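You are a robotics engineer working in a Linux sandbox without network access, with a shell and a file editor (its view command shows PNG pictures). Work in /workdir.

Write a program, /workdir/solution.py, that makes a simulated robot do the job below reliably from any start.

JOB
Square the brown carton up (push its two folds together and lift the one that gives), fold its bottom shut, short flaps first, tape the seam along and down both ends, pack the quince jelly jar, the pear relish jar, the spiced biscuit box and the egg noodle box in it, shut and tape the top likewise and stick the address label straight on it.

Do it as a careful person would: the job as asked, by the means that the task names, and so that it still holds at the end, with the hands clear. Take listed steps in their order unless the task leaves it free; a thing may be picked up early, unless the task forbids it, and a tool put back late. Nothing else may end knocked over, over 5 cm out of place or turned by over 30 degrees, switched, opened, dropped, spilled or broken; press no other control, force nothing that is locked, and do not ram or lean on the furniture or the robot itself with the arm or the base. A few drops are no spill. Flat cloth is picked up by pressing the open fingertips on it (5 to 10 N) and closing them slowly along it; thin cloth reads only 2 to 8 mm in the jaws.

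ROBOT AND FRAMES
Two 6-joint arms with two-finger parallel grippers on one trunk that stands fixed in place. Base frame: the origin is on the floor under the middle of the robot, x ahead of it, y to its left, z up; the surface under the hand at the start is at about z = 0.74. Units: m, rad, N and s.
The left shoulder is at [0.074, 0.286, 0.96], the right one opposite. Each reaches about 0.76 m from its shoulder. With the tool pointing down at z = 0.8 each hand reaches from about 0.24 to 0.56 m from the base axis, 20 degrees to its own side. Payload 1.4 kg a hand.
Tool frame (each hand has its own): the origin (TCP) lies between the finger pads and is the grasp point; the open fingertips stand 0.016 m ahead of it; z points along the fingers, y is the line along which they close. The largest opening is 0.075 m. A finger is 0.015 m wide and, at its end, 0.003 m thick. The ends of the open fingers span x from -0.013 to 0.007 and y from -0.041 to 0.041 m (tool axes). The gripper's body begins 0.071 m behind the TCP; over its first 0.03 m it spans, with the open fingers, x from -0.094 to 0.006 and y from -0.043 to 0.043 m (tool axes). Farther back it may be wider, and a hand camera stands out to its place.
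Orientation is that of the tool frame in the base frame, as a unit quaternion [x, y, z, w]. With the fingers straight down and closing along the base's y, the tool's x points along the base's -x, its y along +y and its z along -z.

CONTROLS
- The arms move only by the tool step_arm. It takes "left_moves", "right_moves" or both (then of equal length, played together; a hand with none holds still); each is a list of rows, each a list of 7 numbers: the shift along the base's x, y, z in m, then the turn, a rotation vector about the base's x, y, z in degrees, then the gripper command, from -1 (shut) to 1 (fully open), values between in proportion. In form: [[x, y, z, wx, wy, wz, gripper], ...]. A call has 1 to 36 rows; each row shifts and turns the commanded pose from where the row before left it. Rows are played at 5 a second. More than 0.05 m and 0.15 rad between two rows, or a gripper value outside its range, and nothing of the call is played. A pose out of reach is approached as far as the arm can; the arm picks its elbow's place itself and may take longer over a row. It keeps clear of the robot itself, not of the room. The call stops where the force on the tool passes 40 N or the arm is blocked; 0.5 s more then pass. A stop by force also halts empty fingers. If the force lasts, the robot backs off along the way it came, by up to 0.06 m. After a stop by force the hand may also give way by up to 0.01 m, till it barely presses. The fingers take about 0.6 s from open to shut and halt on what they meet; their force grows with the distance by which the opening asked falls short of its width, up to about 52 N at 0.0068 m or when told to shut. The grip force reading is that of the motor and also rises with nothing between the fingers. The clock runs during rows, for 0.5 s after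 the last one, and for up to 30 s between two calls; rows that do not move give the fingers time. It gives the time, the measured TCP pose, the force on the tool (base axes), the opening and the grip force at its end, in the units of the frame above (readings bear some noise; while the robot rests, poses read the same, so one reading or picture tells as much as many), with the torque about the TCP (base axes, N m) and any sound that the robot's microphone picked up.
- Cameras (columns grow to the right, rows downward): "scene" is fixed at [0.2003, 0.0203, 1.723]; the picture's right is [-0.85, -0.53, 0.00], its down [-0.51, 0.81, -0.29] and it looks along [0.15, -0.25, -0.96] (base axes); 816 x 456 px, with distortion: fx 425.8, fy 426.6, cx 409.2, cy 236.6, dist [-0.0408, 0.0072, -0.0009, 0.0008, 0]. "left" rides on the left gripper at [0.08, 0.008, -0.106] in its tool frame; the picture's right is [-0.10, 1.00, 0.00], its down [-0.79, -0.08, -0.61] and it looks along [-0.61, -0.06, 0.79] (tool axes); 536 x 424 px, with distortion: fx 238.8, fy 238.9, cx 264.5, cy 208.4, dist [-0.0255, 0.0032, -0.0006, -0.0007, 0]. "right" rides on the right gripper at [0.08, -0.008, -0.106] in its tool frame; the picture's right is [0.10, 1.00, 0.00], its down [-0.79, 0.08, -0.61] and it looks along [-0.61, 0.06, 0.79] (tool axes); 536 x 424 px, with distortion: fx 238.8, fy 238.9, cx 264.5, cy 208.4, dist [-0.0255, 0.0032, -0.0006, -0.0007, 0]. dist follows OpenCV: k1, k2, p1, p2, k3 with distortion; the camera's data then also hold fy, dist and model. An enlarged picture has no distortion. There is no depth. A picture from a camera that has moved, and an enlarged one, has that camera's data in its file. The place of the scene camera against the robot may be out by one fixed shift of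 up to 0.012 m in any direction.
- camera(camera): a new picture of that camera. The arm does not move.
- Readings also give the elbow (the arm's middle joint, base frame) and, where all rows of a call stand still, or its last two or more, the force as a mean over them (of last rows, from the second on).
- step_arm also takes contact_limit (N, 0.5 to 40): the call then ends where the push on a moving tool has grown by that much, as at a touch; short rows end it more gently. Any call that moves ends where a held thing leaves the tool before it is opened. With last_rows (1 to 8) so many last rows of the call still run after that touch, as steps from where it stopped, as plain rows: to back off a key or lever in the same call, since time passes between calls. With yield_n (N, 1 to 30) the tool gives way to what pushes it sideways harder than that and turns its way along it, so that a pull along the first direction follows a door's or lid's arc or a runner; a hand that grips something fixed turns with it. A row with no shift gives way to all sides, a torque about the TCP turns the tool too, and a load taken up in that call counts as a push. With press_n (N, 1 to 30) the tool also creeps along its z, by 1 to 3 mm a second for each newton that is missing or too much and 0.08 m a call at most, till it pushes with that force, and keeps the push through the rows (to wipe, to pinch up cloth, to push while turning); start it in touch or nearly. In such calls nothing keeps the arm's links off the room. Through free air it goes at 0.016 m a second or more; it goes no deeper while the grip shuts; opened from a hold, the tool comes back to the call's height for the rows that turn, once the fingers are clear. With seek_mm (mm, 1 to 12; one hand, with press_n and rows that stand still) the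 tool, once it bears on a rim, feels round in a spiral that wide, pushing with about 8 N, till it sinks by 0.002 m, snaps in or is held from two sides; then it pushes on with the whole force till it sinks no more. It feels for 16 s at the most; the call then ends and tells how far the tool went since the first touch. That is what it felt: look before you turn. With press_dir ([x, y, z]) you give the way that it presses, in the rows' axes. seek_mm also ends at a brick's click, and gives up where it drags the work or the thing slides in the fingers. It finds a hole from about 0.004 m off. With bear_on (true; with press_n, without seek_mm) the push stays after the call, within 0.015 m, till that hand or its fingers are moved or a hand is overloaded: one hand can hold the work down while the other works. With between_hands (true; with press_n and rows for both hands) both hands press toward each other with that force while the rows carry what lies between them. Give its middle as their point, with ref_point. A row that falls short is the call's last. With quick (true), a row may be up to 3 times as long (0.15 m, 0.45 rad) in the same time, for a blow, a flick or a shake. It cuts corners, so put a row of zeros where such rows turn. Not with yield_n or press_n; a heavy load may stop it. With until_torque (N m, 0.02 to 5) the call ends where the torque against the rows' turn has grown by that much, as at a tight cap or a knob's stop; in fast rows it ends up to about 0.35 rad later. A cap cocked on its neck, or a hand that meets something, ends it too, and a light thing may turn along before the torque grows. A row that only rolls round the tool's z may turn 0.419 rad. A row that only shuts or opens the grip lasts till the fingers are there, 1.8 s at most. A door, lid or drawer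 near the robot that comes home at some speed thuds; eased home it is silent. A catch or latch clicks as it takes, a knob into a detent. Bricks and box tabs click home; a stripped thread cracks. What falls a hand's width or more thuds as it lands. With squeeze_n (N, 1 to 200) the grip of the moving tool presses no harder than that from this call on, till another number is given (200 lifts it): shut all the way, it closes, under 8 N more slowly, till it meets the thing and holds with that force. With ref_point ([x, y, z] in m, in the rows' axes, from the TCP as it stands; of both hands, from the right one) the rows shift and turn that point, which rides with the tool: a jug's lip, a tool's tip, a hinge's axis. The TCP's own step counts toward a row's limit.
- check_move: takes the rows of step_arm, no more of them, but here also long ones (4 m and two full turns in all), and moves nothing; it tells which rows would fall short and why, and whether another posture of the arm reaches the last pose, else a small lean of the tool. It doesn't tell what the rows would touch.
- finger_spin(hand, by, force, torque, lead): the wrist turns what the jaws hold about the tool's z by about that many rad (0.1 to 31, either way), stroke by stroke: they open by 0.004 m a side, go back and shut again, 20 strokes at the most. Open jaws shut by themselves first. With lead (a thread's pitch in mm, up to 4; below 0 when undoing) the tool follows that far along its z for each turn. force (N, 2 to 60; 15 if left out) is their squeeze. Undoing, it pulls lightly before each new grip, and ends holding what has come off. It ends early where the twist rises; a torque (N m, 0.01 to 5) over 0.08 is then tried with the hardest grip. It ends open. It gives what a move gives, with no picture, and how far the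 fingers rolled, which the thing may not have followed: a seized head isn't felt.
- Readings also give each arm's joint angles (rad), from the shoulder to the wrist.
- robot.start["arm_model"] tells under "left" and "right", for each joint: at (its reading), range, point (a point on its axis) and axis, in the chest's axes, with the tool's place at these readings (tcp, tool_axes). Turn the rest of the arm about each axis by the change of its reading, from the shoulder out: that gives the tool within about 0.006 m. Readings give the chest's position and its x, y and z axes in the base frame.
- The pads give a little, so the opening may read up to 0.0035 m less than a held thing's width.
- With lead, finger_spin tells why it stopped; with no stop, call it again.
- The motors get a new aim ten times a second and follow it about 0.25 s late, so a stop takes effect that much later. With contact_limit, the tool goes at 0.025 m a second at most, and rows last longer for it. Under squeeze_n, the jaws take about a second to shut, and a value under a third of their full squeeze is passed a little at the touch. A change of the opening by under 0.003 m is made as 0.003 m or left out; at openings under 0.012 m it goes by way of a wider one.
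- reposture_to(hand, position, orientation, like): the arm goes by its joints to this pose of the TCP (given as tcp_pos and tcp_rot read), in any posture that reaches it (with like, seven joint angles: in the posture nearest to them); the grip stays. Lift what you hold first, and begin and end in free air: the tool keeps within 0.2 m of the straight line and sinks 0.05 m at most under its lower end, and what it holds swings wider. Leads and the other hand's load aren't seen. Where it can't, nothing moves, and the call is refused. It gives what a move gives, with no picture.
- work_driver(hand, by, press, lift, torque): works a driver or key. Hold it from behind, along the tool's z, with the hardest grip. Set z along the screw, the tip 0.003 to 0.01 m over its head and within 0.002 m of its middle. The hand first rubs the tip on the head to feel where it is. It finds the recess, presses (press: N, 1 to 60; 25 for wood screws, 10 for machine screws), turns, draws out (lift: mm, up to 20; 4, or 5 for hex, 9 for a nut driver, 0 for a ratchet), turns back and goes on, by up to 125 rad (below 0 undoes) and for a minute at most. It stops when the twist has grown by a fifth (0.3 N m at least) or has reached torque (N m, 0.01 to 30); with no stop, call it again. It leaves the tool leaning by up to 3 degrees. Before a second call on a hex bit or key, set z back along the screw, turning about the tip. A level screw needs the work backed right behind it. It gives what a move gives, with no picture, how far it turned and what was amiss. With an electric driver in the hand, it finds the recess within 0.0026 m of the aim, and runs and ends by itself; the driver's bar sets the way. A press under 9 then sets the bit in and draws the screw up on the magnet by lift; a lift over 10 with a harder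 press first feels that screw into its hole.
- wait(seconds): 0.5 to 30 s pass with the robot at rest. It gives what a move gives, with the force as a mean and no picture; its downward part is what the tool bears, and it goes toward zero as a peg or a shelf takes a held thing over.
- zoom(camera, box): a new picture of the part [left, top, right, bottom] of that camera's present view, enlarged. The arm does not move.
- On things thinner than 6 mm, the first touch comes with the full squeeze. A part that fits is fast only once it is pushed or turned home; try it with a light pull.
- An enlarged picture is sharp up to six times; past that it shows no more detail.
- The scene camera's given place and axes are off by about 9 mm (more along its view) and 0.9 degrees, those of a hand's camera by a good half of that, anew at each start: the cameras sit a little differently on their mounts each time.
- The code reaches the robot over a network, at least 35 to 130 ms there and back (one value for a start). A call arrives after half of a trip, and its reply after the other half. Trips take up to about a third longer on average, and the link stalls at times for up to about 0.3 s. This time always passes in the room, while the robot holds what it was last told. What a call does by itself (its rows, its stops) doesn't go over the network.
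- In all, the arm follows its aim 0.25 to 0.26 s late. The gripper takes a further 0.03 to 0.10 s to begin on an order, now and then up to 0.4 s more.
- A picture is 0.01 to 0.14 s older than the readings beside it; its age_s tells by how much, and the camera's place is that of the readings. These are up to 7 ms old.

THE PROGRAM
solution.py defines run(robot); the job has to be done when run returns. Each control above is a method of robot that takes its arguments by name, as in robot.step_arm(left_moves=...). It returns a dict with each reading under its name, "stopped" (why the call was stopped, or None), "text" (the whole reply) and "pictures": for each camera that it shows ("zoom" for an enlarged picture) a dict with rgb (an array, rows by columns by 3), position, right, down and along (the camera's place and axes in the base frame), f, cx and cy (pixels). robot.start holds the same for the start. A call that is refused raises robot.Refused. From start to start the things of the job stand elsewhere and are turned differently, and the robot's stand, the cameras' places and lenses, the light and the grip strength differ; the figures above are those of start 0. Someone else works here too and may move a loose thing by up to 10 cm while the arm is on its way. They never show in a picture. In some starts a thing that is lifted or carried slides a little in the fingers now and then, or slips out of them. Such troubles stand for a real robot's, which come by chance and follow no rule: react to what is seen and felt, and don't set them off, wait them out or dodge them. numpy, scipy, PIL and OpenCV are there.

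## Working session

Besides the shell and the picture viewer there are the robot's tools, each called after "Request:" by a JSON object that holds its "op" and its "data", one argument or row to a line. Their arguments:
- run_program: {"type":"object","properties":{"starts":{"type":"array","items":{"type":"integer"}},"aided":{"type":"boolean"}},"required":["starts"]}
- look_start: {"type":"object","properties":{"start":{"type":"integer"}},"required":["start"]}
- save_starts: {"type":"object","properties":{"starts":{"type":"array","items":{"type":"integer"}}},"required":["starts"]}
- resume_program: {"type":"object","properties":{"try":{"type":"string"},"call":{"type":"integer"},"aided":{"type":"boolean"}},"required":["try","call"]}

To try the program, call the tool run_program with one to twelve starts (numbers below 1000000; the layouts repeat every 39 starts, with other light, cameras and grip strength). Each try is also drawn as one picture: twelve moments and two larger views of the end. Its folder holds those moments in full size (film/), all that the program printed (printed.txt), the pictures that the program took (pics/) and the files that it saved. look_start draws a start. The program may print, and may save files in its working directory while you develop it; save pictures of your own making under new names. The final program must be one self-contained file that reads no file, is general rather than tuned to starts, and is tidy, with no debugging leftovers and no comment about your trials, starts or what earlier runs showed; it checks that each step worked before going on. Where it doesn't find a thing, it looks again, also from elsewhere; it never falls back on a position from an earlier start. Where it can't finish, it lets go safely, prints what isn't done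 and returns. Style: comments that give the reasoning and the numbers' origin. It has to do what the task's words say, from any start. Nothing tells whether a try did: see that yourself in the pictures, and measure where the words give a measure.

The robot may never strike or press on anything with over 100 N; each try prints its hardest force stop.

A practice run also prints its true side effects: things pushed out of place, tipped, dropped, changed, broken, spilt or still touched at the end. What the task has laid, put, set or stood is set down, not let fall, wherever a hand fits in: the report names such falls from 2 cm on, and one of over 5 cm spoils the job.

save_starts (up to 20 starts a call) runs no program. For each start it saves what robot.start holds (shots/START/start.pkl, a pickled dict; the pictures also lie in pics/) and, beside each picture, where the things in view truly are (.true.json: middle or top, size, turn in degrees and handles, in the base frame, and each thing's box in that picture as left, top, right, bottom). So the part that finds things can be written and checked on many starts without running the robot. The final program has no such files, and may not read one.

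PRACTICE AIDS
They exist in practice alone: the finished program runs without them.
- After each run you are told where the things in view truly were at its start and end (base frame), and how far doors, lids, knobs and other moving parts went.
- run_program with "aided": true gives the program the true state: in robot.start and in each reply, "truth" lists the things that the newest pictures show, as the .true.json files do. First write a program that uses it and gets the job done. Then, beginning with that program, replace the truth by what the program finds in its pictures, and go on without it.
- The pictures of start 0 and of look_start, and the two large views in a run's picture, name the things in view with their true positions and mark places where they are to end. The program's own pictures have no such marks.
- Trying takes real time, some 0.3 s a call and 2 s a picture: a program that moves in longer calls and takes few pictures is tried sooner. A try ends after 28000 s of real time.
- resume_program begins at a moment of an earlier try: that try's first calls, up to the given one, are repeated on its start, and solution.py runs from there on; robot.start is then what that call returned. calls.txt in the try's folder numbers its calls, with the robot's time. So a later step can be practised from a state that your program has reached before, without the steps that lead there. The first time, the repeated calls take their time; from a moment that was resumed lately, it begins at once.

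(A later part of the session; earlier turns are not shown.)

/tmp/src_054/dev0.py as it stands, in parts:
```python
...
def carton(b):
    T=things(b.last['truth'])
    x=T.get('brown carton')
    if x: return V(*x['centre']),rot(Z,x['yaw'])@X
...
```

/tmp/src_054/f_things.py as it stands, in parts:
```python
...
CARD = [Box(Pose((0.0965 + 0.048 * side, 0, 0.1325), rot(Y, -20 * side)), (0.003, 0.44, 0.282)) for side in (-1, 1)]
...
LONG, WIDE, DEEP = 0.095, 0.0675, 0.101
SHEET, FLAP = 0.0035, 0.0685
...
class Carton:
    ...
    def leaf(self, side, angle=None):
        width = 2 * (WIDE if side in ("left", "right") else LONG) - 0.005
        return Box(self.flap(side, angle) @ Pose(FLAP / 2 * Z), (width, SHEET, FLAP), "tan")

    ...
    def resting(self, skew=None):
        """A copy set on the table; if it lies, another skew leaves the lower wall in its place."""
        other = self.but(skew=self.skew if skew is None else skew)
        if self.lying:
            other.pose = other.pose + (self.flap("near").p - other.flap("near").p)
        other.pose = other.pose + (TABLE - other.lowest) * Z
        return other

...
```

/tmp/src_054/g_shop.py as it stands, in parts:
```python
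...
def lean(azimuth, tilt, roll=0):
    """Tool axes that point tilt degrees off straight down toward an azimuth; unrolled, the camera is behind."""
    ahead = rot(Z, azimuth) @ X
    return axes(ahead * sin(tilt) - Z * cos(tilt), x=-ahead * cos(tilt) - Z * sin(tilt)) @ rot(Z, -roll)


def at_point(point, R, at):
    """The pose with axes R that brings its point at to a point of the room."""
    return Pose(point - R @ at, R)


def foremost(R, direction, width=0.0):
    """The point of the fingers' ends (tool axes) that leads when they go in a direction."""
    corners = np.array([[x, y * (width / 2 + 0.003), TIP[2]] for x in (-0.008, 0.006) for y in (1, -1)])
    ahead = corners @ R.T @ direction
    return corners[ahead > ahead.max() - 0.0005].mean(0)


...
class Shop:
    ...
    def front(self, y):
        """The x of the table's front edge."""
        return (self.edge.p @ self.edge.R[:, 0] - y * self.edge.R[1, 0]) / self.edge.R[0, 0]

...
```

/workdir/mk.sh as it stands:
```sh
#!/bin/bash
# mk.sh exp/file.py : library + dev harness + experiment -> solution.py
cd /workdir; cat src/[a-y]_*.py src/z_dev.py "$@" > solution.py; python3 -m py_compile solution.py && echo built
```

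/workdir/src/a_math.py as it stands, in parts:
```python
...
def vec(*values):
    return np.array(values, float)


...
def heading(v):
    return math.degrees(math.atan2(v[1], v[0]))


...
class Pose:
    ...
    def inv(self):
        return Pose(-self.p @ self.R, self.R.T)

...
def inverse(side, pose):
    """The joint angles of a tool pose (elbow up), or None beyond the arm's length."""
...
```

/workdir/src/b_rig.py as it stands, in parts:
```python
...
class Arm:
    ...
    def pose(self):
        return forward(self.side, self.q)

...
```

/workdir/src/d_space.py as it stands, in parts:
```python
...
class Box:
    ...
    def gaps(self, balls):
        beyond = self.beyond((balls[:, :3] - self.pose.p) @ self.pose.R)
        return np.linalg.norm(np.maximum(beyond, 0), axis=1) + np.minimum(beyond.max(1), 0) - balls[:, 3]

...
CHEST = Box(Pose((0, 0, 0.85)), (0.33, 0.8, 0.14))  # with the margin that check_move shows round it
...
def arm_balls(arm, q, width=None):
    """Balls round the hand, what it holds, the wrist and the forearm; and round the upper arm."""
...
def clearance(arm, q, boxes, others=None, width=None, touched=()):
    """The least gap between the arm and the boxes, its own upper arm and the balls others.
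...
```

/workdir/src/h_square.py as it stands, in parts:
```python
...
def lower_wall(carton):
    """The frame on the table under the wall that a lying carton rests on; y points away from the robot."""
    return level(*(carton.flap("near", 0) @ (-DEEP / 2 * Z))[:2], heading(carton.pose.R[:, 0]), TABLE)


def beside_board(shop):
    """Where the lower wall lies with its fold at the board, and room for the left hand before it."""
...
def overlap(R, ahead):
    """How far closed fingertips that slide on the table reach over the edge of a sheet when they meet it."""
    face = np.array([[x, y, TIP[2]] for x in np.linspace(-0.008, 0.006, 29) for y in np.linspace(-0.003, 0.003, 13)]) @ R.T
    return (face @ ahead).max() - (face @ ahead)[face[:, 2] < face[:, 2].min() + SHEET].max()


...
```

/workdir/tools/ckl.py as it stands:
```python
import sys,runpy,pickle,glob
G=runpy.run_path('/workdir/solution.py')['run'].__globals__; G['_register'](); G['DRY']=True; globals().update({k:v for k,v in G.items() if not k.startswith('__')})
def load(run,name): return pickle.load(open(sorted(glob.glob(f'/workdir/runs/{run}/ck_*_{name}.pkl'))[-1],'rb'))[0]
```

View /workdir/view/m.png

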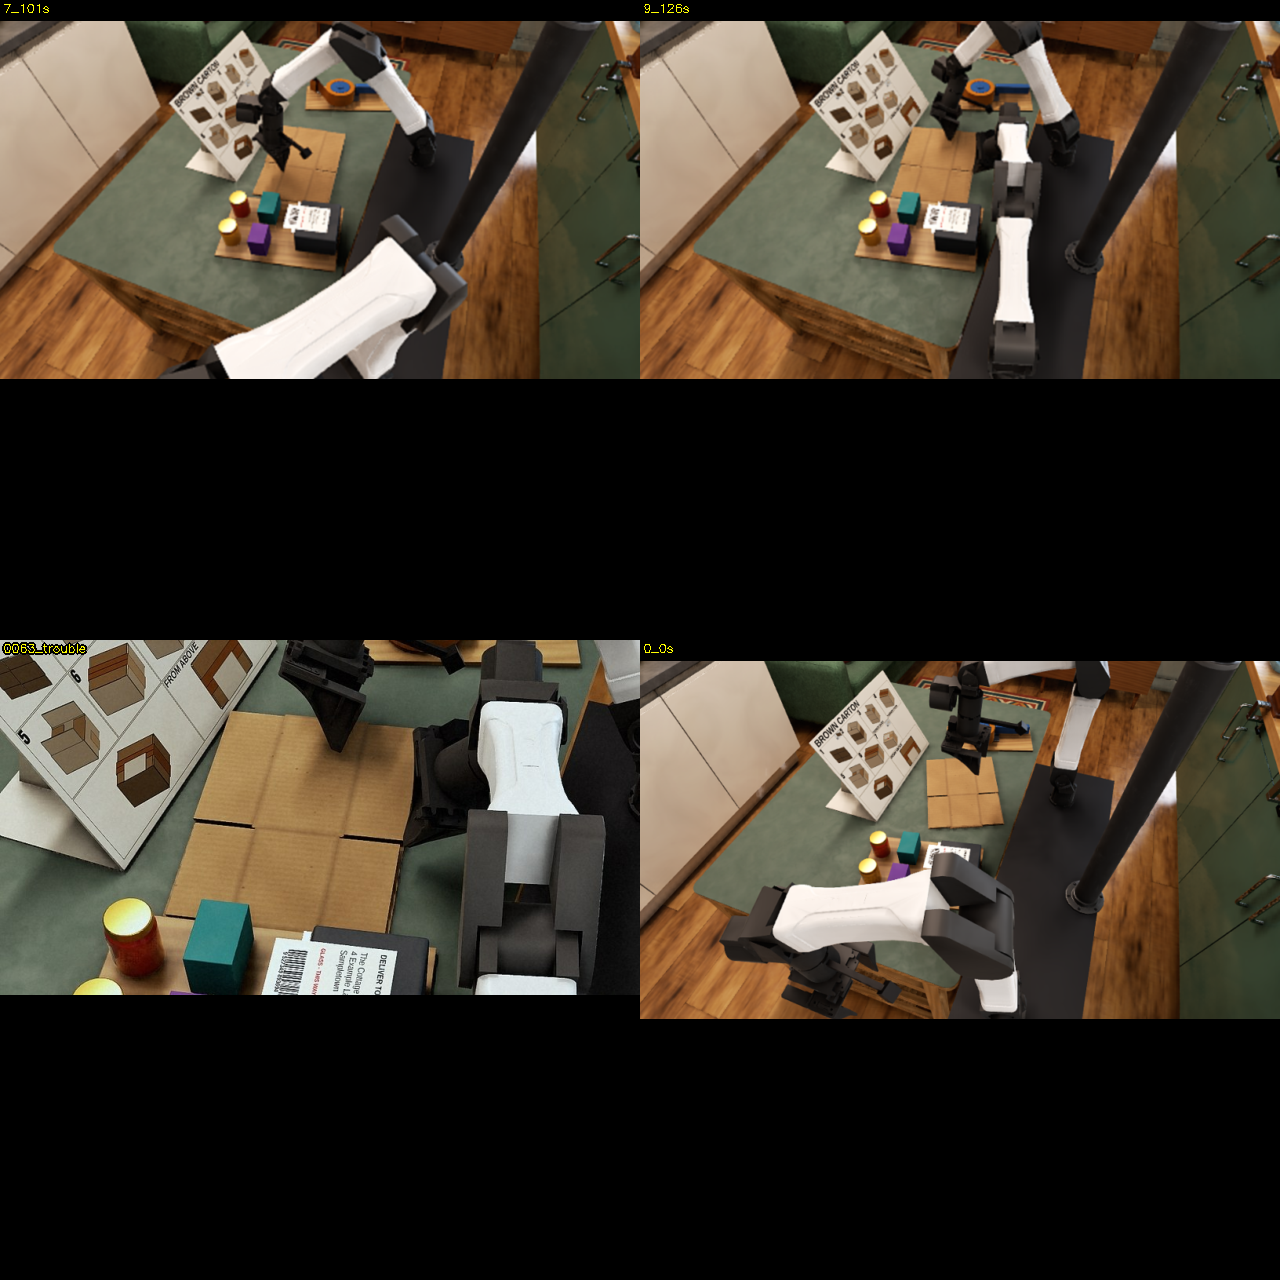

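```bash
cd /workdir; ./mk.sh exp/s1.py; cat > /tmp/t1.py <<'E'
exec(open('/workdir/tools/ckl.py').read())
s=load('055_start50','open_carton')
L=s.left
print('card',s.card.pose.p,heading(s.card.pose.R[:,0]),'board',s.board.pose.p,heading(s.board.pose.R[:,0]),'front',s.front(-0.25),'feeder',s.feeder.pose.p)
print('carton',s.carton.pose.p,lower_wall(s.carton).p,beside_board(s).p)
print('L',L.pose.p,L.pose.R[:,2],L.pose.R[:,0],L.q)
b=arm_balls(L,L.q,0)[0]; g=CHEST.gaps(b); 
for i in np.argsort(g)[:6]: print(i,len(b),b[i],g[i],L.pose.inv()@b[i,:3])
print(CARD[0].half if hasattr(CARD[0],'half') else CARD)
E
python3 /tmp/t1.py; grep -n "CARD" src/*.py | head; grep -h "robot's body" runs/0*/log.txt | grep -v "row 1 " | cut -c1-120,300-420; grep -l "robot's body" runs/0*/log.txt
```

```text
built
card [ 0.6   -0.325  0.74 ] 2.0 board [0.378  0.0048 0.74  ] 103.53316678251048 front 0.19128881985277657 feeder [ 0.3078 -0.0123  0.748 ]
carton [ 0.3945 -0.263   0.7459] [ 0.428  -0.1857  0.74  ] [ 0.4397 -0.1861  0.74  ]
L [ 0.3067 -0.2287  0.7827] [ 0.6166 -0.1648 -0.7698] [-0.4025  0.7744 -0.4881] [1.2772 1.3567 0.5179 0.8553 2.1442 0.1931]
82 92 [ 0.1985 -0.1431  0.8336  0.021 ] 0.012533994073012356 [ 0.085  0.    -0.12 ]
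83 92 [ 0.2139 -0.2091  0.9202  0.036 ] 0.012894376883846127 [-0.0146  0.0058 -0.1664]
84 92 [ 0.2218 -0.2354  0.9323  0.036 ] 0.02215474433318662 [-0.044   0.     -0.1664]
81 92 [ 0.2055 -0.1617  0.8496  0.011 ] 0.029514115967805853 [ 0.06   0.    -0.125]
85 92 [ 0.2298 -0.2617  0.9443  0.036 ] 0.0331961764892225 [-0.0734 -0.0058 -0.1664]
80 92 [ 0.2136 -0.1772  0.8594  0.011 ] 0.03756459580483905 [ 0.04   0.    -0.125]
[0.0015 0.22   0.141 ]
src/f_things.py:102:CARD = [Box(Pose((0.0965 + 0.048 * side, 0, 0.1325), rot(Y, -20 * side)), (0.003, 0.44, 0.282)) for side in (-1, 1)]
src/g_shop.py:46:        self.card = Thing("the card", CARD, None)
[62 131s]    SHORT ] left hand out of reach, approached as far as the arm can: row 4 (row 4: the arm would meet the robo
[61 133s]    SHORT ] left hand out of reach, approached as far as the arm can: row 6 (row 6: the arm would meet the robo
[62 118s]    SHORT ] left hand out of reach, approached as far as the arm can: row 32 (row 32: the arm would meet the ro
[62 126s]    SHORT ] left hand out of reach, approached as far as the arm can: row 33 (row 33: the arm would meet the ro,  <go:1331 pin_lower_flap:1573>
runs/041_start0/log.txt
runs/041_start12/log.txt
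runs/042_start11/log.txt
runs/055_start50/log.txt
```

```bash
cd /workdir; cat > /tmp/t1.py <<'E'
exec(open('/workdir/tools/ckl.py').read())
s=load('055_start50','open_carton')
L=s.left; carton=s.carton
wall=lower_wall(carton); ahead=wall.R[:,1]
edge=wall@vec(0.02,-DEEP/2-FLAP,0)
swept=[shape for skew in (70,45,20,0) for shape in (carton.resting(skew).leaf(side) for side in ("left","far"))]
out=[]
for az in range(-80,31,10):
  for tilt in range(15,61,5):
    for roll in range(-180,180,5):
      R=lean(heading(ahead)+az,tilt,roll)
      if not 0.002<overlap(R,ahead)<0.0036: continue
      low=foremost(R,-Z); contact=edge-ahead*((R@(foremost(R,ahead)-low))@ahead-overlap(R,ahead)); pose=at_point(contact,R,low)
      qs=[inverse(L.side,p) for p in (pose,pose-0.014*ahead,pose-0.012*ahead+0.025*Z)]
      room=min(map(L.room,qs))
      if room<0.02: continue
      ch=min(CHEST.gaps(arm_balls(L,q,0)[0]).min() for q in qs)
      rm=min(clearance(L,q,s.room(),None,0) for q in qs)
      t=[clearance(L,qs[0],[],None,0,[b]) for b in swept]
      out.append((min(t),ch,rm,room,az,tilt,roll,int(np.argmin(t))))
for lim in (0.0,0.008,0.013,0.018):
  print('lim',lim)
  for o in sorted([o for o in out if o[1]>lim and o[2]>0.003],reverse=True)[:4]: print('  ',np.round(o,3))
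E
python3 /tmp/t1.py; grep -h "pin_lower" runs/05[2-5]*/log.txt | grep choose | cut -c1-170
```

```text
lim 0.0
   [ -0.005   0.005   0.035   0.541 -40.     40.    -30.      7.   ]
   [ -0.011   0.001   0.042   0.565 -40.     40.    -25.      7.   ]
   [ -0.013   0.011   0.035   0.328 -40.     35.    -30.      5.   ]
   [ -0.013   0.005   0.028   0.909 -50.     45.    -15.      7.   ]
lim 0.008
   [ -0.013   0.011   0.035   0.328 -40.     35.    -30.      5.   ]
   [ -0.014   0.012   0.03    0.587 -50.     35.    -15.      7.   ]
   [ -0.014   0.026   0.013   0.7   -60.     35.    -10.      5.   ]
   [ -0.014   0.018   0.023   0.567 -50.     35.    -20.      7.   ]
lim 0.013
   [ -0.014   0.026   0.013   0.7   -60.     35.    -10.      5.   ]
   [ -0.014   0.018   0.023   0.567 -50.     35.    -20.      7.   ]
   [ -0.014   0.022   0.011   0.873 -60.     40.    -10.      7.   ]
   [ -0.014   0.017   0.019   0.875 -60.     40.     -5.      5.   ]
lim 0.018
   [ -0.014   0.026   0.013   0.7   -60.     35.    -10.      5.   ]
   [ -0.014   0.018   0.023   0.567 -50.     35.    -20.      7.   ]
   [ -0.014   0.022   0.011   0.873 -60.     40.    -10.      7.   ]
   [ -0.015   0.02    0.02    0.703 -60.     35.     -5.      5.   ]
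[61 118s] choose l 1.01 #252/602 az=-28 tilt=50 x=[-0.2  0.8 -0.6] 0.2s  <pin_lower_flap:1524>
[86 162s] choose l 1.01 #340/768 az=-29 tilt=45 x=[ 0.1  0.9 -0.4] 0.4s  <pin_lower_flap:1524>
[61 122s] choose l 1.04 #368/602 az=-18 tilt=30 x=[0.5 0.8 0.1] 0.5s  <pin_lower_flap:1524>
[64 123s] choose l 1.05 #470/602 az=2 tilt=40 x=[-0.2  1.  -0.1] 0.4s  <pin_lower_flap:1524>
[92 170s] choose l 1.09 #461/602 az=3 tilt=35 x=[0.2 1.  0.1] 0.5s  <pin_lower_flap:1524>
[54 114s] choose l 1.04 #368/602 az=-12 tilt=30 x=[0.4 0.9 0.1] 0.4s  <pin_lower_flap:1573>
[64 116s] choose l 1.04 #368/602 az=-17 tilt=30 x=[0.5 0.9 0.1] 0.4s  <pin_lower_flap:1573>
[54 110s] choose l 1.05 #535/602 az=11 tilt=35 x=[0.2 1.  0.2] 0.4s  <pin_lower_flap:1573>
[54 110s] choose l 0.57 #244/602 az=-33 tilt=45 x=[-0.2  0.8 -0.6] 0.3s s0:touch5 0.007, s0:touch7 0.007, s1:chest 0.009 <pin_lower_flap:1573>
[77 152s] choose l 0.63 #244/768 az=-43 tilt=45 x=[ 0.3  0.9 -0.4] 0.3s s1:chest 0.008, s0:touch3 0.009, s0:touch1 0.013 <pin_lower_flap:1573>
[54 110s] choose l -0.05 #454/602 az=-1 tilt=30 x=[-0.2  1.  -0.1] 0.4s s0:touch3 -0.001, s0:touch5 0.002, s1:chest 0.004 <pin_lower_flap:1573>
[80 153s] choose l 0.36 #517/602 az=9 tilt=25 x=[0.3 0.9 0.2] 0.4s s1:chest 0.004, s0:touch3 0.005, s0:touch7 0.013 <pin_lower_flap:1573>
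[51 107s] choose l 1.01 #453/602 az=1 tilt=30 x=[0.2 1.  0.1] 0.4s  <pin_lower_flap:1573>
[73 132s] choose l 1.04 #368/602 az=-21 tilt=30 x=[0.6 0.8 0.1] 0.4s  <pin_lower_flap:1573>
[61 116s] choose l 1.03 #387/602 az=-5 tilt=40 x=[-0.2  0.9 -0.3] 0.3s  <pin_lower_flap:1573>
[64 117s] choose l 0.19 #235/602 az=-31 tilt=40 x=[-0.2  0.9 -0.5] 0.3s s0:touch5 0.002, s0:touch7 0.003, s1:chest 0.005 <pin_lower_flap:1572>
[91 163s] choose l 0.19 #235/602 az=-31 tilt=40 x=[-0.2  0.9 -0.5] 0.3s s0:touch5 0.002, s0:touch7 0.003, s1:chest 0.006 <pin_lower_flap:1572>
[113 198s] choose l 0.62 #328/768 az=-31 tilt=40 x=[ 0.1  0.9 -0.3] 0.3s s0:touch3 0.007, s0:touch1 0.008, s1:chest 0.010 <pin_lower_flap:1572>
[54 112s] choose l 1.01 #452/602 az=1 tilt=30 x=[0.3 0.9 0.2] 0.4s  <pin_lower_flap:1572>
[94 149s] choose l 1.04 #368/602 az=-20 tilt=30 x=[0.5 0.8 0.1] 0.4s  <pin_lower_flap:1572>
[73 132s] choose l 1.03 #368/602 az=-16 tilt=30 x=[0.5 0.9 0.1] 0.4s  <pin_lower_flap:1572>
[100 179s] choose l 1.04 #368/602 az=-16 tilt=30 x=[0.5 0.9 0.1] 0.4s  <pin_lower_flap:1572>
[54 112s] choose l 1.05 #461/602 az=3 tilt=35 x=[0.2 1.  0.1] 0.4s  <pin_lower_flap:1572>
[61 116s] choose l -0.11 #235/602 az=-17 tilt=40 x=[-0.4  0.8 -0.5] 0.2s s1:chest -0.001, s0:touch5 0.002, s0:touch7 0.003 <pin_lower_flap:1572>
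[54 113s] choose l 1.03 #368/602 az=-11 tilt=30 x=[0.4 0.9 0.1] 0.4s  <pin_lower_flap:1572>
[53 110s] choose l 0.56 #244/602 az=-32 tilt=45 x=[-0.2  0.8 -0.6] 0.3s s1:chest 0.007, s0:touch5 0.007, s0:touch7 0.007 <pin_lower_flap:1572>
[77 154s] choose l 0.28 #173/768 az=-53 tilt=55 x=[ 0.1  0.7 -0.7] 0.3s s1:chest 0.003, s0:touch-1 0.006, s1:touch-1 0.006 <pin_lower_flap:1572>
```

```bash
cd /workdir; cat > /tmp/t1.py <<'E'
exec(open('/workdir/tools/ckl.py').read())
s=load('055_start50','open_carton')
L=s.left
print(np.degrees(L.offset).round(1))
for q in (L.q,L.read):
  b=arm_balls(L,q,0)[0]; g=CHEST.gaps(b)
  for i in np.argsort(g)[:3]: print(i,len(b),b[i],g[i])
E
python3 /tmp/t1.py; grep -rl check_move exp runs/*/solution.py | head; grep -h "chest" runs/05[345]*/log.txt | grep choose | grep -v pin_lower | cut -c1-170 | head -20
```

```text
[-2.9  0.5 -0.4  2.7 -1.1 -1.3]
82 92 [ 0.1985 -0.1431  0.8336  0.021 ] 0.012533994073012356
83 92 [ 0.2139 -0.2091  0.9202  0.036 ] 0.012894376883846127
84 92 [ 0.2218 -0.2354  0.9323  0.036 ] 0.02215474433318662
83 92 [ 0.187  -0.2215  0.9309  0.036 ] -0.011504199801862819
82 92 [ 0.1759 -0.1626  0.8385  0.021 ] -0.01007092552351797
84 92 [ 0.1932 -0.2473  0.9448  0.036 ] 0.0016025461589117274
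exp/e5.py
exp/p1.py
runs/012_start2/solution.py
runs/043_start6/solution.py
runs/044_start0/solution.py
runs/044_start16/solution.py
runs/044_start31/solution.py
runs/045_start0/solution.py
runs/045_start16/solution.py
runs/045_start31/solution.py
```

```bash
cd /workdir; grep -n "CHEST" src/[a-y]_*.py | cut -c1-170; grep -n "SHORT" runs/055_start103/log.txt | cut -c1-220,330-420; cat src/j_tape.py
```

```text
src/d_space.py:86:CHEST = Box(Pose((0, 0, 0.85)), (0.33, 0.8, 0.14))  # with the margin that check_move shows round it
src/g_shop.py:80:        boxes = [CHEST, *(self.room() if boxes is None else boxes)]
src/g_shop.py:111:            way = find_way(arm, arm.goal, end, [TABLE_TOP, CHEST, *self.all()], self.mate(arm))
src/g_shop.py:126:        boxes, others = [TABLE_TOP, CHEST, *self.all()], self.mate(arm)
293:[908 1447s]    SHORT ] left hand out of reach, approached as far as the arm can: row 2 (row 2: the arm would meet the other arm; short by 0.006 m and 0.052 rad) right_tcp_pos: [0.5107, -0.2098, 0.8486] right_tcp_rot:>
302:[925 1496s]    SHORT ] left hand out of reach, approached as far as the arm can: row 29 (row 29: the arm would meet the other arm; short by 0.004 m and 0.017 rad) right_tcp_pos: [0.5037, -0.2082, 0.8447] right_tcp_ro>
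305:[927 1497s]    SHORT  right hand out of reach, approached as far as the arm can: row 1 (row 1: the arm would meet the other arm; short by 0.004 m and 0.017 rad) left joints allow a turn about the tool's z of: [0.0, -ry_out:2749>
315:[944 1544s]    SHORT ] left hand out of reach, approached as far as the arm can: row 30 (row 30: the arm would meet the other arm; short by 0.018 m and 0.087 rad) right_tcp_pos: [0.5052, -0.2094, 0.8445] right_tcp_ro>


# ---------------------------------------------------------------- picking up and setting down

def lost_load(arm):
    return arm.load and abs(arm.width - arm.girth) > 0.006


def check_load(arm):
    if lost_load(arm):
        raise Trouble(f"{arm.load.name} has slipped")


def pick_up(shop, arm, thing, grip, width, squeeze, lift, twist=0):
    """Take a thing that is so wide by a grip (the tool's pose in its frame); False if it has to be tried anew.

    The hand may come turned by twist about the upright, as the jaws turn a light thing square to them."""
    rig, opening = shop.rig, min(WIDEST, width + 0.026)

    def hand(back=0.0):
        return thing.pose @ Pose(R=rot(Z, twist)) @ grip @ Pose(-back * Z)

    shop.go(arm, hand(0.055), grip=opening)
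    if not shop.find(thing, arm):
        return False
    if norm(arm.pose.p - hand().p) > 0.07:
        shop.go(arm, hand(0.055))
    rig.move(arm, hand(0.03), step=0.015)
    rig.settle(arm)
    rig.move(arm, hand(), step=0.01)
    rig.settle(arm)
    # Shut at full speed, a finger that meets the thing first would strike it.
    rig.move(arm, arm.target, grip=width - 0.004, rows=7, squeeze_n=squeeze)
    rig.move(arm, arm.target, grip=0, rows=3)
    shop.note("grip", thing.pose.p)
    if abs(arm.width - width) < 0.006:
        # The jaws centre it and turn it square to them; the hand's other errors stay.
        arm.carry(thing, grip.inv() + (arm.pose.inv() @ hand().p) * (1, 0, 1))
        arm.source, arm.girth, thing.pose = hand() @ grip.inv(), arm.width, None
        rig.move(arm, arm.target, rows=2)
        rig.move(arm, arm.target + lift * Z, step=0.012)
        check_load(arm)
        return True
    rig.move(arm, arm.target, grip=opening, rows=5)
    rig.move(arm, arm.target @ Pose(-0.055 * Z), step=0.015)
    shop.find(thing, arm)
    return False


def set_down(shop, arm, pose, above=0.05):
    """Lower the held thing onto its place, let that take the weight, and let go."""
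    rig, thing, tool = shop.rig, arm.load, pose @ arm.hold.inv()
    shop.go(arm, tool + above * Z)
    check_load(arm)
    rig.settle(arm)
    rig.move(arm, tool + 0.01 * Z, step=0.015)
    rig.move(arm, tool, step=0.004)
    arm.carry(None)
    thing.pose, thing.floor = pose, pose.p[2]
    rig.play({arm: [arm.goal] * 3})
    arm.grip = arm.width - 0.004
    shop.note("down", thing.pose.p)
    rig.move(arm, tool, grip=min(WIDEST, arm.width + 0.024), rows=7)
    rig.move(arm, tool @ Pose(-0.055 * Z), step=0.015)


# ---------------------------------------------------------------- the tape gun
# Only with the tool's x toward the roller can the wrist lean the gun as far as the work needs.
# The wrist does not roll far enough to take it so as it lies, so it is turned on its board first.

HANDLE = 0.024
WORKING = Pose((-0.057, -0.0175, 0.027), axes(-Z, x=X))
TURNING = [Pose((-0.08, -0.0175, 0.027), rot(Y, -tilt) @ axes(-Z, x=-X)) for tilt in (0, 15, 30)]


def grasp_stations(pose, grip):
    return [(pose @ grip, 0.05), (pose @ grip @ Pose(-0.055 * Z), 0.05), (pose @ grip + 0.03 * Z, 0.05)]


def shift_gun(shop, places, then=()):
    """Lay the gun on the best of the places, where the grips then will be within reach."""
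    right, gun = shop.right, shop.gun
    grip, place = shop.choose(right, [((grip, place), grasp_stations(gun.pose, grip) + [station for each in (grip, *then)
                                                                                      for station in grasp_stations(place, each)])
                                      for grip in TURNING for place in places], shop.all(gun, shop.gun_board))
    if not pick_up(shop, right, gun, grip, HANDLE, 200, 0.025):
        return False
    set_down(shop, right, place, 0.025)
    return True


def take_gun(shop):
    right, gun, board = shop.right, shop.gun, shop.gun_board.pose
    if right.load:
        return
    shop.find(gun, right)
    shop.gun_home = shop.gun_home or gun.pose
    for _ in range(6):
        if gun.floor < BOARD or min(right.room(inverse(1, pose)) for pose, _ in grasp_stations(gun.pose, WORKING)) < 0.05:
            shift_gun(shop, [level(*(board @ (along * Y))[:2], yaw, BOARD) @ Pose(-vec(*HUB, 0))
                             for yaw in range(20, 76, 5) for along in (-0.06, -0.03, 0, 0.03, 0.06)], [WORKING])
        elif pick_up(shop, right, gun, WORKING, HANDLE, 200, 0.07):
            return
    raise Trouble("the right hand does not get hold of the tape gun")


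def lay_gun_down(shop):
    if shop.right.load:
        set_down(shop, shop.right, shop.right.source)


def return_gun(shop):
    for _ in range(4):
        shop.find(shop.gun, shop.right)
        off = shop.gun_home.inv() @ shop.gun.pose
        if norm(off.p) < 0.02 and abs(heading(off.R[:, 0])) < 12:
            return
        shift_gun(shop, [shop.gun_home])
    raise Trouble("the tape gun is not back in its place")


# ---------------------------------------------------------------- taping
# A station of the roller is its x and z in the rim's frame, how far the gun leans from level
# toward the right, and the force along x and z. Tape sticks where the roller presses with 3 N
# or more; it rips as it comes off the roll, and snaps on the blade as the gun is lifted away.

ON_TOP, ON_END = SHEET / 2 + 0.01, LONG + SHEET + 0.01
TOP_LEAN, END_LEAN = 60, 116


def gun_hand(shop, x, z, tilt):
    return shop.carton.pose @ Pose((x, 0, z), rot(Y, tilt) @ rot(X, 90)) @ Pose(-ROLLER) @ shop.right.hold.inv()


def roll(shop, *stations):
    """Take the roller from the first station through the others; True if tape came off."""
    right, rows = shop.right, []
    for start, end in zip(np.array(stations), np.array(stations[1:])):
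        count = max(2, (np.abs(end - start) / (0.008, 0.008, 5, 2, 2)).max())
        rows += [start + share * (end - start) for share in steps(0, 1, 1 / count)]
    shop.rig.play({right: [right.solve(gun_hand(shop, *row[:3])) for row in rows]},
                  {right: [(right.hold @ ROLLER, shop.carton.pose.R @ vec(row[3], 0, row[4])) for row in rows]})
    log('ROLL', np.round(stations[-1], 3), (shop.carton.pose.inv() @ (right.pose @ right.hold @ ROLLER)).round(3), (right.felt(right.hold @ ROLLER) @ shop.carton.pose.R).round(1))
    return "rip" in shop.rig.heard


def bring_gun(shop, x, z, tilt):
    """Hold the roller at a station, and look again at both the gun and the carton."""
    shop.go(shop.right, gun_hand(shop, x, z, tilt))
    check_load(shop.right)
    shop.see_held(shop.right)
    shop.see_carton()
    shop.rig.move(shop.right, gun_hand(shop, x, z, tilt), rows=2)
    shop.rig.settle(shop.right)


def cut(shop, x, tilt):
    roll(shop, (x, ON_TOP, tilt, 0, -7), (x, ON_TOP, tilt, 0, 0), (x, ON_TOP + 0.02, tilt, 0, 0))
    shop.rig.move(shop.right, gun_hand(shop, x, 0.08, tilt), gun_hand(shop, x + 0.12, 0.11, tilt), step=0.016)


def tape_seam(shop):
    """Roll tape along the seam; the left hand makes way once the roller holds the flaps down."""
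    rig, left = shop.rig, shop.left
    start, end = LONG - 0.006, 0.006 - LONG
    shop.maybe = sprung_states(shop.carton)
    take_gun(shop)
    if not left.force:
        hold_longs(shop)
    bring_gun(shop, start, ON_TOP + 0.02, TOP_LEAN)
    roll(shop, (start, ON_TOP + 0.02, TOP_LEAN, 0, 0), (start, ON_TOP, TOP_LEAN, 0, 0), (start, ON_TOP, TOP_LEAN, 0, -8),
         (0.04, ON_TOP, TOP_LEAN, 0, -8))
    rig.move(left, left.target, force=-2 * Z, rows=3)
    rig.move(left, left.target + 0.015 * Z, left.target + 0.03 * Z - 0.12 * shop.carton.pose.R[:, 0], rows=3)
    shop.park(left)
    taped = roll(shop, (0.04, ON_TOP, TOP_LEAN, 0, -8), (end, ON_TOP, TOP_LEAN - 15, 0, -7))
    cut(shop, end, TOP_LEAN - 15)
    shop.go(shop.right, gun_hand(shop, ON_END + 0.04, 0.03, END_LEAN))
    shop.note("seam")
    if not taped:
        raise Trouble("no tape came off along the seam")
    for turned in (0, 45):
        shop.face(left, shop.carton.pose @ (-LONG / 2 * X), 0.16, turned)
        if seen_flat(shop):
            return
    raise Trouble("the tape does not hold the long flaps flat")


def brace(shop):
    """Straddle the upper left edge: one finger holds the carton down, the other backs its end wall."""
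    rig, left, rim = shop.rig, shop.left, shop.carton.pose
    options = []
    for tilt in (35, 45, 55, 62):
        for sign in (1, -1):
            for askew in (0, 10, 20):
                R = rot(Z, askew) @ axes(X * sin(tilt) - Z * cos(tilt), x=sign * Y)
                pose = rim @ at_point(vec(0.02 * cos(tilt) - LONG - SHEET, 0, SHEET / 2 - 0.02 * sin(tilt)), R, TIP)
                options.append((pose, [(pose, 0.04, *shop.carton.shapes), (pose @ BACK, 0.04)]))
    pose = shop.choose(left, options)
    shop.go(left, pose @ BACK, grip=0.04)
    if shop.carton_moved():
        return brace(shop)
    rig.move(left, pose + 0.008 * Z - 0.008 * rim.R[:, 0], step=0.012)
    rig.settle(left)
    rig.move(left, pose - 0.003 * rim.R[:, 0], force=-2 * Z, rows=4)
    rig.move(left, pose, force=-7 * Z + 1.5 * rim.R[:, 0], rows=4)


def tape_end(shop):
    """Roll tape up the right end wall, and on over the seam's tape."""
    rig, left = shop.rig, shop.left
    low, high, start = -0.048, -0.008, LONG - 0.006
    turn_to_work(shop)
    take_gun(shop)
    shop.go(shop.right, gun_hand(shop, ON_END + 0.04, 0.03, END_LEAN))
    brace(shop)
    bring_gun(shop, ON_END + 0.015, low, END_LEAN)
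    roll(shop, (ON_END + 0.015, low, END_LEAN, 0, 0), (ON_END, low, END_LEAN, -2, 0))
    rig.play({left: [left.goal]}, {left: (TIP, -7 * Z + 3.5 * shop.carton.pose.R[:, 0])})
    taped = [roll(shop, (ON_END, low, END_LEAN, -2, 0), (ON_END, low, END_LEAN, -5.5, 0))]
    taped += [roll(shop, (ON_END, a, END_LEAN, -5.5, 0), (ON_END, b, END_LEAN, -5.5, 0))
              for a, b in itertools.pairwise(np.linspace(low, high, 5))]
    shop.note("wall")
    roll(shop, (ON_END, high, END_LEAN, -5.5, 0), (ON_END, high, END_LEAN, -2, 0))
    rig.play({left: [left.goal]}, {left: (TIP, -7 * Z)})
    roll(shop, (ON_END, high, END_LEAN, -2, 0), (ON_END + 0.008, high, END_LEAN, 0, 0), (ON_END + 0.006, ON_TOP + 0.012, END_LEAN - 15, 0, 0),
         (start, ON_TOP + 0.014, TOP_LEAN, 0, 0))
    shop.see_carton()
    roll(shop, (start, ON_TOP + 0.014, TOP_LEAN, 0, 0), (start, ON_TOP, TOP_LEAN, 0, 0), (start, ON_TOP, TOP_LEAN, 0, -7),
         (0.05, ON_TOP, TOP_LEAN, 0, -7))
    cut(shop, 0.05, TOP_LEAN)
    rig.move(left, left.target, rows=3)
    rig.move(left, left.target @ BACK, step=0.012)
    shop.note("end")
    if sum(taped) < 2:
        raise Trouble("the tape has not stuck to the end wall")


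# ---------------------------------------------------------------- turning the carton with both hands

def choose_both(shop, options, stations):
    """The best option for each hand, where stations(arm, option) lists their stations side by side."""
    left, right = shop.rig.arms
    keys = {right: shop.choose(right, [(key, stations(right, key)) for key in options(right)], mate=False)}
    mates = [shop.mate(left, pose, width) for pose, width, *_ in stations(right, keys[right])]
    return keys | {left: shop.choose(left, [(key, stations(left, key)) for key in options(left)], mate=mates)}


def swivel(shop, wall, by):
    """Clamp the shut carton between a fingertip of each hand, and slide it onto the work place, turned
    clockwise by so much. wall is the direction, in the carton's own axes, of the right hand's side."""
    rig, deep = shop.rig, SHEET + (WIDE if wall % 180 else LONG)
    # Set off by 10 degrees, the squeeze does most of the turning, and the slippery fingers still do not slide.
    offset = 0.18 * deep * np.clip(by / 30, -1, 1)

    def state(share):
        start = shop.carton.pose
        return shop.carton.but(pose=Pose(start.p + share * (work_place(shop).p - start.p) * (1, 1, 0), rot(Z, -by * share) @ start.R))

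    def inward(arm, share):
        return -arm.side * state(share).pose.R @ rot(Z, wall) @ X

    def hand(arm, key, share, gap=0.0):
        frame = state(share).pose @ Pose(R=rot(Z, wall))
        R = rot(Z, heading(frame.R[:, 0]) * key[1]) @ key[0]
        return at_point(frame @ vec(arm.side * (deep + gap), -arm.side * offset, -0.016), R, foremost(R, inward(arm, share)))

    def options(arm):
        return [(lean(arm.side * azimuth, tilt, roll), follows) for azimuth in range(0, 121, 30)
                for tilt in ((30, 45, 60) if arm is shop.left else (2, 8, 15, 25))
                for roll in range(-180, 180, 30) for follows in (0, 0.5, 1)]

    states = [(share, gap, state(share).shapes) for share, gap in ((0, 0), (1, 0), (0.33, 0), (0.67, 0), (0, 0.012), (1, 0.012))]
    keys = choose_both(shop, options, lambda arm, key: [(hand(arm, key, share, gap), 0, *shapes) for share, gap, shapes in states])
    shop.go_both(lambda arm: hand(arm, keys[arm], 0, 0.012), 0)
    if shop.carton_moved():
        return
    shop.maybe = [state(share) for share in (1, 0.8, 0.6, 0.4, 0.2, 0)]
    rig.settle(*rig.arms)
    rig.play({arm: arm.line(hand(arm, keys[arm], 0), rows=5) for arm in rig.arms})
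    rows = [(0, squeeze) for squeeze in (1, 2, 3, 4.5, 4.5)] + [(share, 4.5) for share in steps(0, 1, 4 / max(40, by))]
    rows += [(1, squeeze) for squeeze in (4.5, 4.5, 4.5, 3, 1.5, 0)]
    rig.play({arm: [arm.solve(hand(arm, keys[arm], share)) for share, _ in rows] for arm in rig.arms},
             {arm: [(TIP, squeeze * inward(arm, share)) for share, squeeze in rows] for arm in rig.arms})
    shop.note("swivelled")
    rig.play({arm: arm.line(hand(arm, keys[arm], 1, 0.012), rows=3) for arm in rig.arms})
    for arm in rig.arms:
        shop.back_off(arm)
    shop.see_carton(guesses=shop.maybe, shift=0.012)
    shop.maybe = []


def turn_to_work(shop, beyond=0):
    """Swivel the shut carton till it stands on the work place, or turned clockwise beyond that."""
    for tries in range(6):
        off = work_place(shop).inv() @ shop.carton.pose
        to_go = wrap(heading(off.R[:, 0]) + beyond - 135) + 135
        if abs(to_go) < 7 + tries and norm(off.p[:2]) < 0.02 + 0.002 * tries:
            return
        lay_gun_down(shop)
        # The right hand can bear on a wall that faces between straight ahead and 120 degrees to the right.
        spare = {wall: wrap(heading(shop.carton.pose.R[:, 0]) + wall) + 120 for wall in (0, 90, 180, 270)}
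        wall = min((wall for wall in spare if -5 < spare[wall] < 130), key=lambda wall: (max(0, to_go - spare[wall]), spare[wall]))
        swivel(shop, wall, min(to_go, spare[wall]))
    raise Trouble("the carton does not turn")


def change_ends(shop):
    """Count the other end as the right one, which is the only one that the gun can reach."""
    shop.carton = shop.carton.but(pose=shop.carton.pose @ Pose(R=rot(Z, 180)))


def lay_over(shop):
    """Clamp the standing carton by its ends, and lay it on its far wall with the open end toward the robot.

    Each hand is open and bears with the pad of its outer finger, as the fingers' backs are slippery.
    They hold it toward the wall that has to come up, so that its own weight helps it over."""
    rig, pivot, place = shop.rig, vec(0, -0.032, -0.045), work_place(shop)

    def state(share):
        R = shop.carton.pose.toward(lying.pose, share).R
        moving = shop.carton.but(pose=at_point((1 - share) * (shop.carton.pose @ pivot) + share * (lying.pose @ pivot), R, pivot))
        return moving.but(pose=moving.pose + (TABLE - moving.lowest + 0.006 * sin(180 * share) ** 0.5) * Z)

    def hand(arm, key, share, gap=0.0):
        frame, (R, follows) = frames[share], key
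        R = frame.R @ rot(X, max(0, 90 * share - follows)) @ R
        pad = vec(0, np.sign(arm.side * R[:, 1] @ frame.R[:, 0]) * WIDEST / 2, TIP[2])
        return at_point(frame @ (pivot + arm.side * (LONG + SHEET + gap) * X), R, pad)

    def both(shares, gap, squeeze, press=0):
        rig.play({arm: arm.line(*(hand(arm, keys[arm], share, gap) for share in shares)) for arm in rig.arms},
                 {arm: (TIP, -arm.side * squeeze * place.R[:, 0] - press * Z) for arm in rig.arms})

    def options(arm):
        # At these slants the inner finger stays 1 cm or more off the near wall.
        return [(rot(X, raised) @ axes(-arm.side * X * cos(slant) - Z * sin(slant), x=sign * Y), follows)
                for slant, raised in ((30, 55), (30, 70), (38, 60), (38, 75), (45, 70), (45, 85)) for sign in (1, -1) for follows in (55, 70)]

    if shop.carton.floored:
        return
    lying = shop.carton.but(pose=place @ Pose(0.075 * Y, rot(X, -90)))
    lying = lying.but(pose=lying.pose + (TABLE - lying.lowest) * Z)
    shop.maybe = [Carton(lying.pose @ Pose(-DEEP * Z, rot(X, 180)), -lying.skew, floored=True), shop.carton]
    shares = np.linspace(0, 1, 21)
    for _ in range(4):
        frames = {share: state(share).pose for share in shares}
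        states = [(share, gap, state(share).shapes) for share, gap in ((0, 0.02), (1, 0.02), *((share, 0) for share in shares[::5]))]
        keys = choose_both(shop, options, lambda arm, key: [(hand(arm, key, share, gap), WIDEST, *shapes) for share, gap, shapes in states])
        shop.go_both(lambda arm: hand(arm, keys[arm], 0, 0.02), WIDEST)
        if not shop.carton_moved():
            break
    rig.settle(*rig.arms)
    for gap in (0.005, 0):
        both([0] * 3, gap, 0)
    both([0] * 4, 0, 6)
    shop.note("clamped")
    for k in range(1, 21, 4):  # in stages, for the carton to follow
        both(shares[k:k + 4], 0, 6)
    both([1] * 3, 0, 6, 1.5)
    shop.note("laid")
    both([1] * 3, 0, 0)
    both([1] * 3, 0.02, 0)
    shop.carton = shop.maybe[0]
    shop.park(shop.left)
    if not shop.see_carton(shop.right, guesses=shop.maybe, shift=0.012).floored:
        raise Trouble("the carton has not gone over")
```

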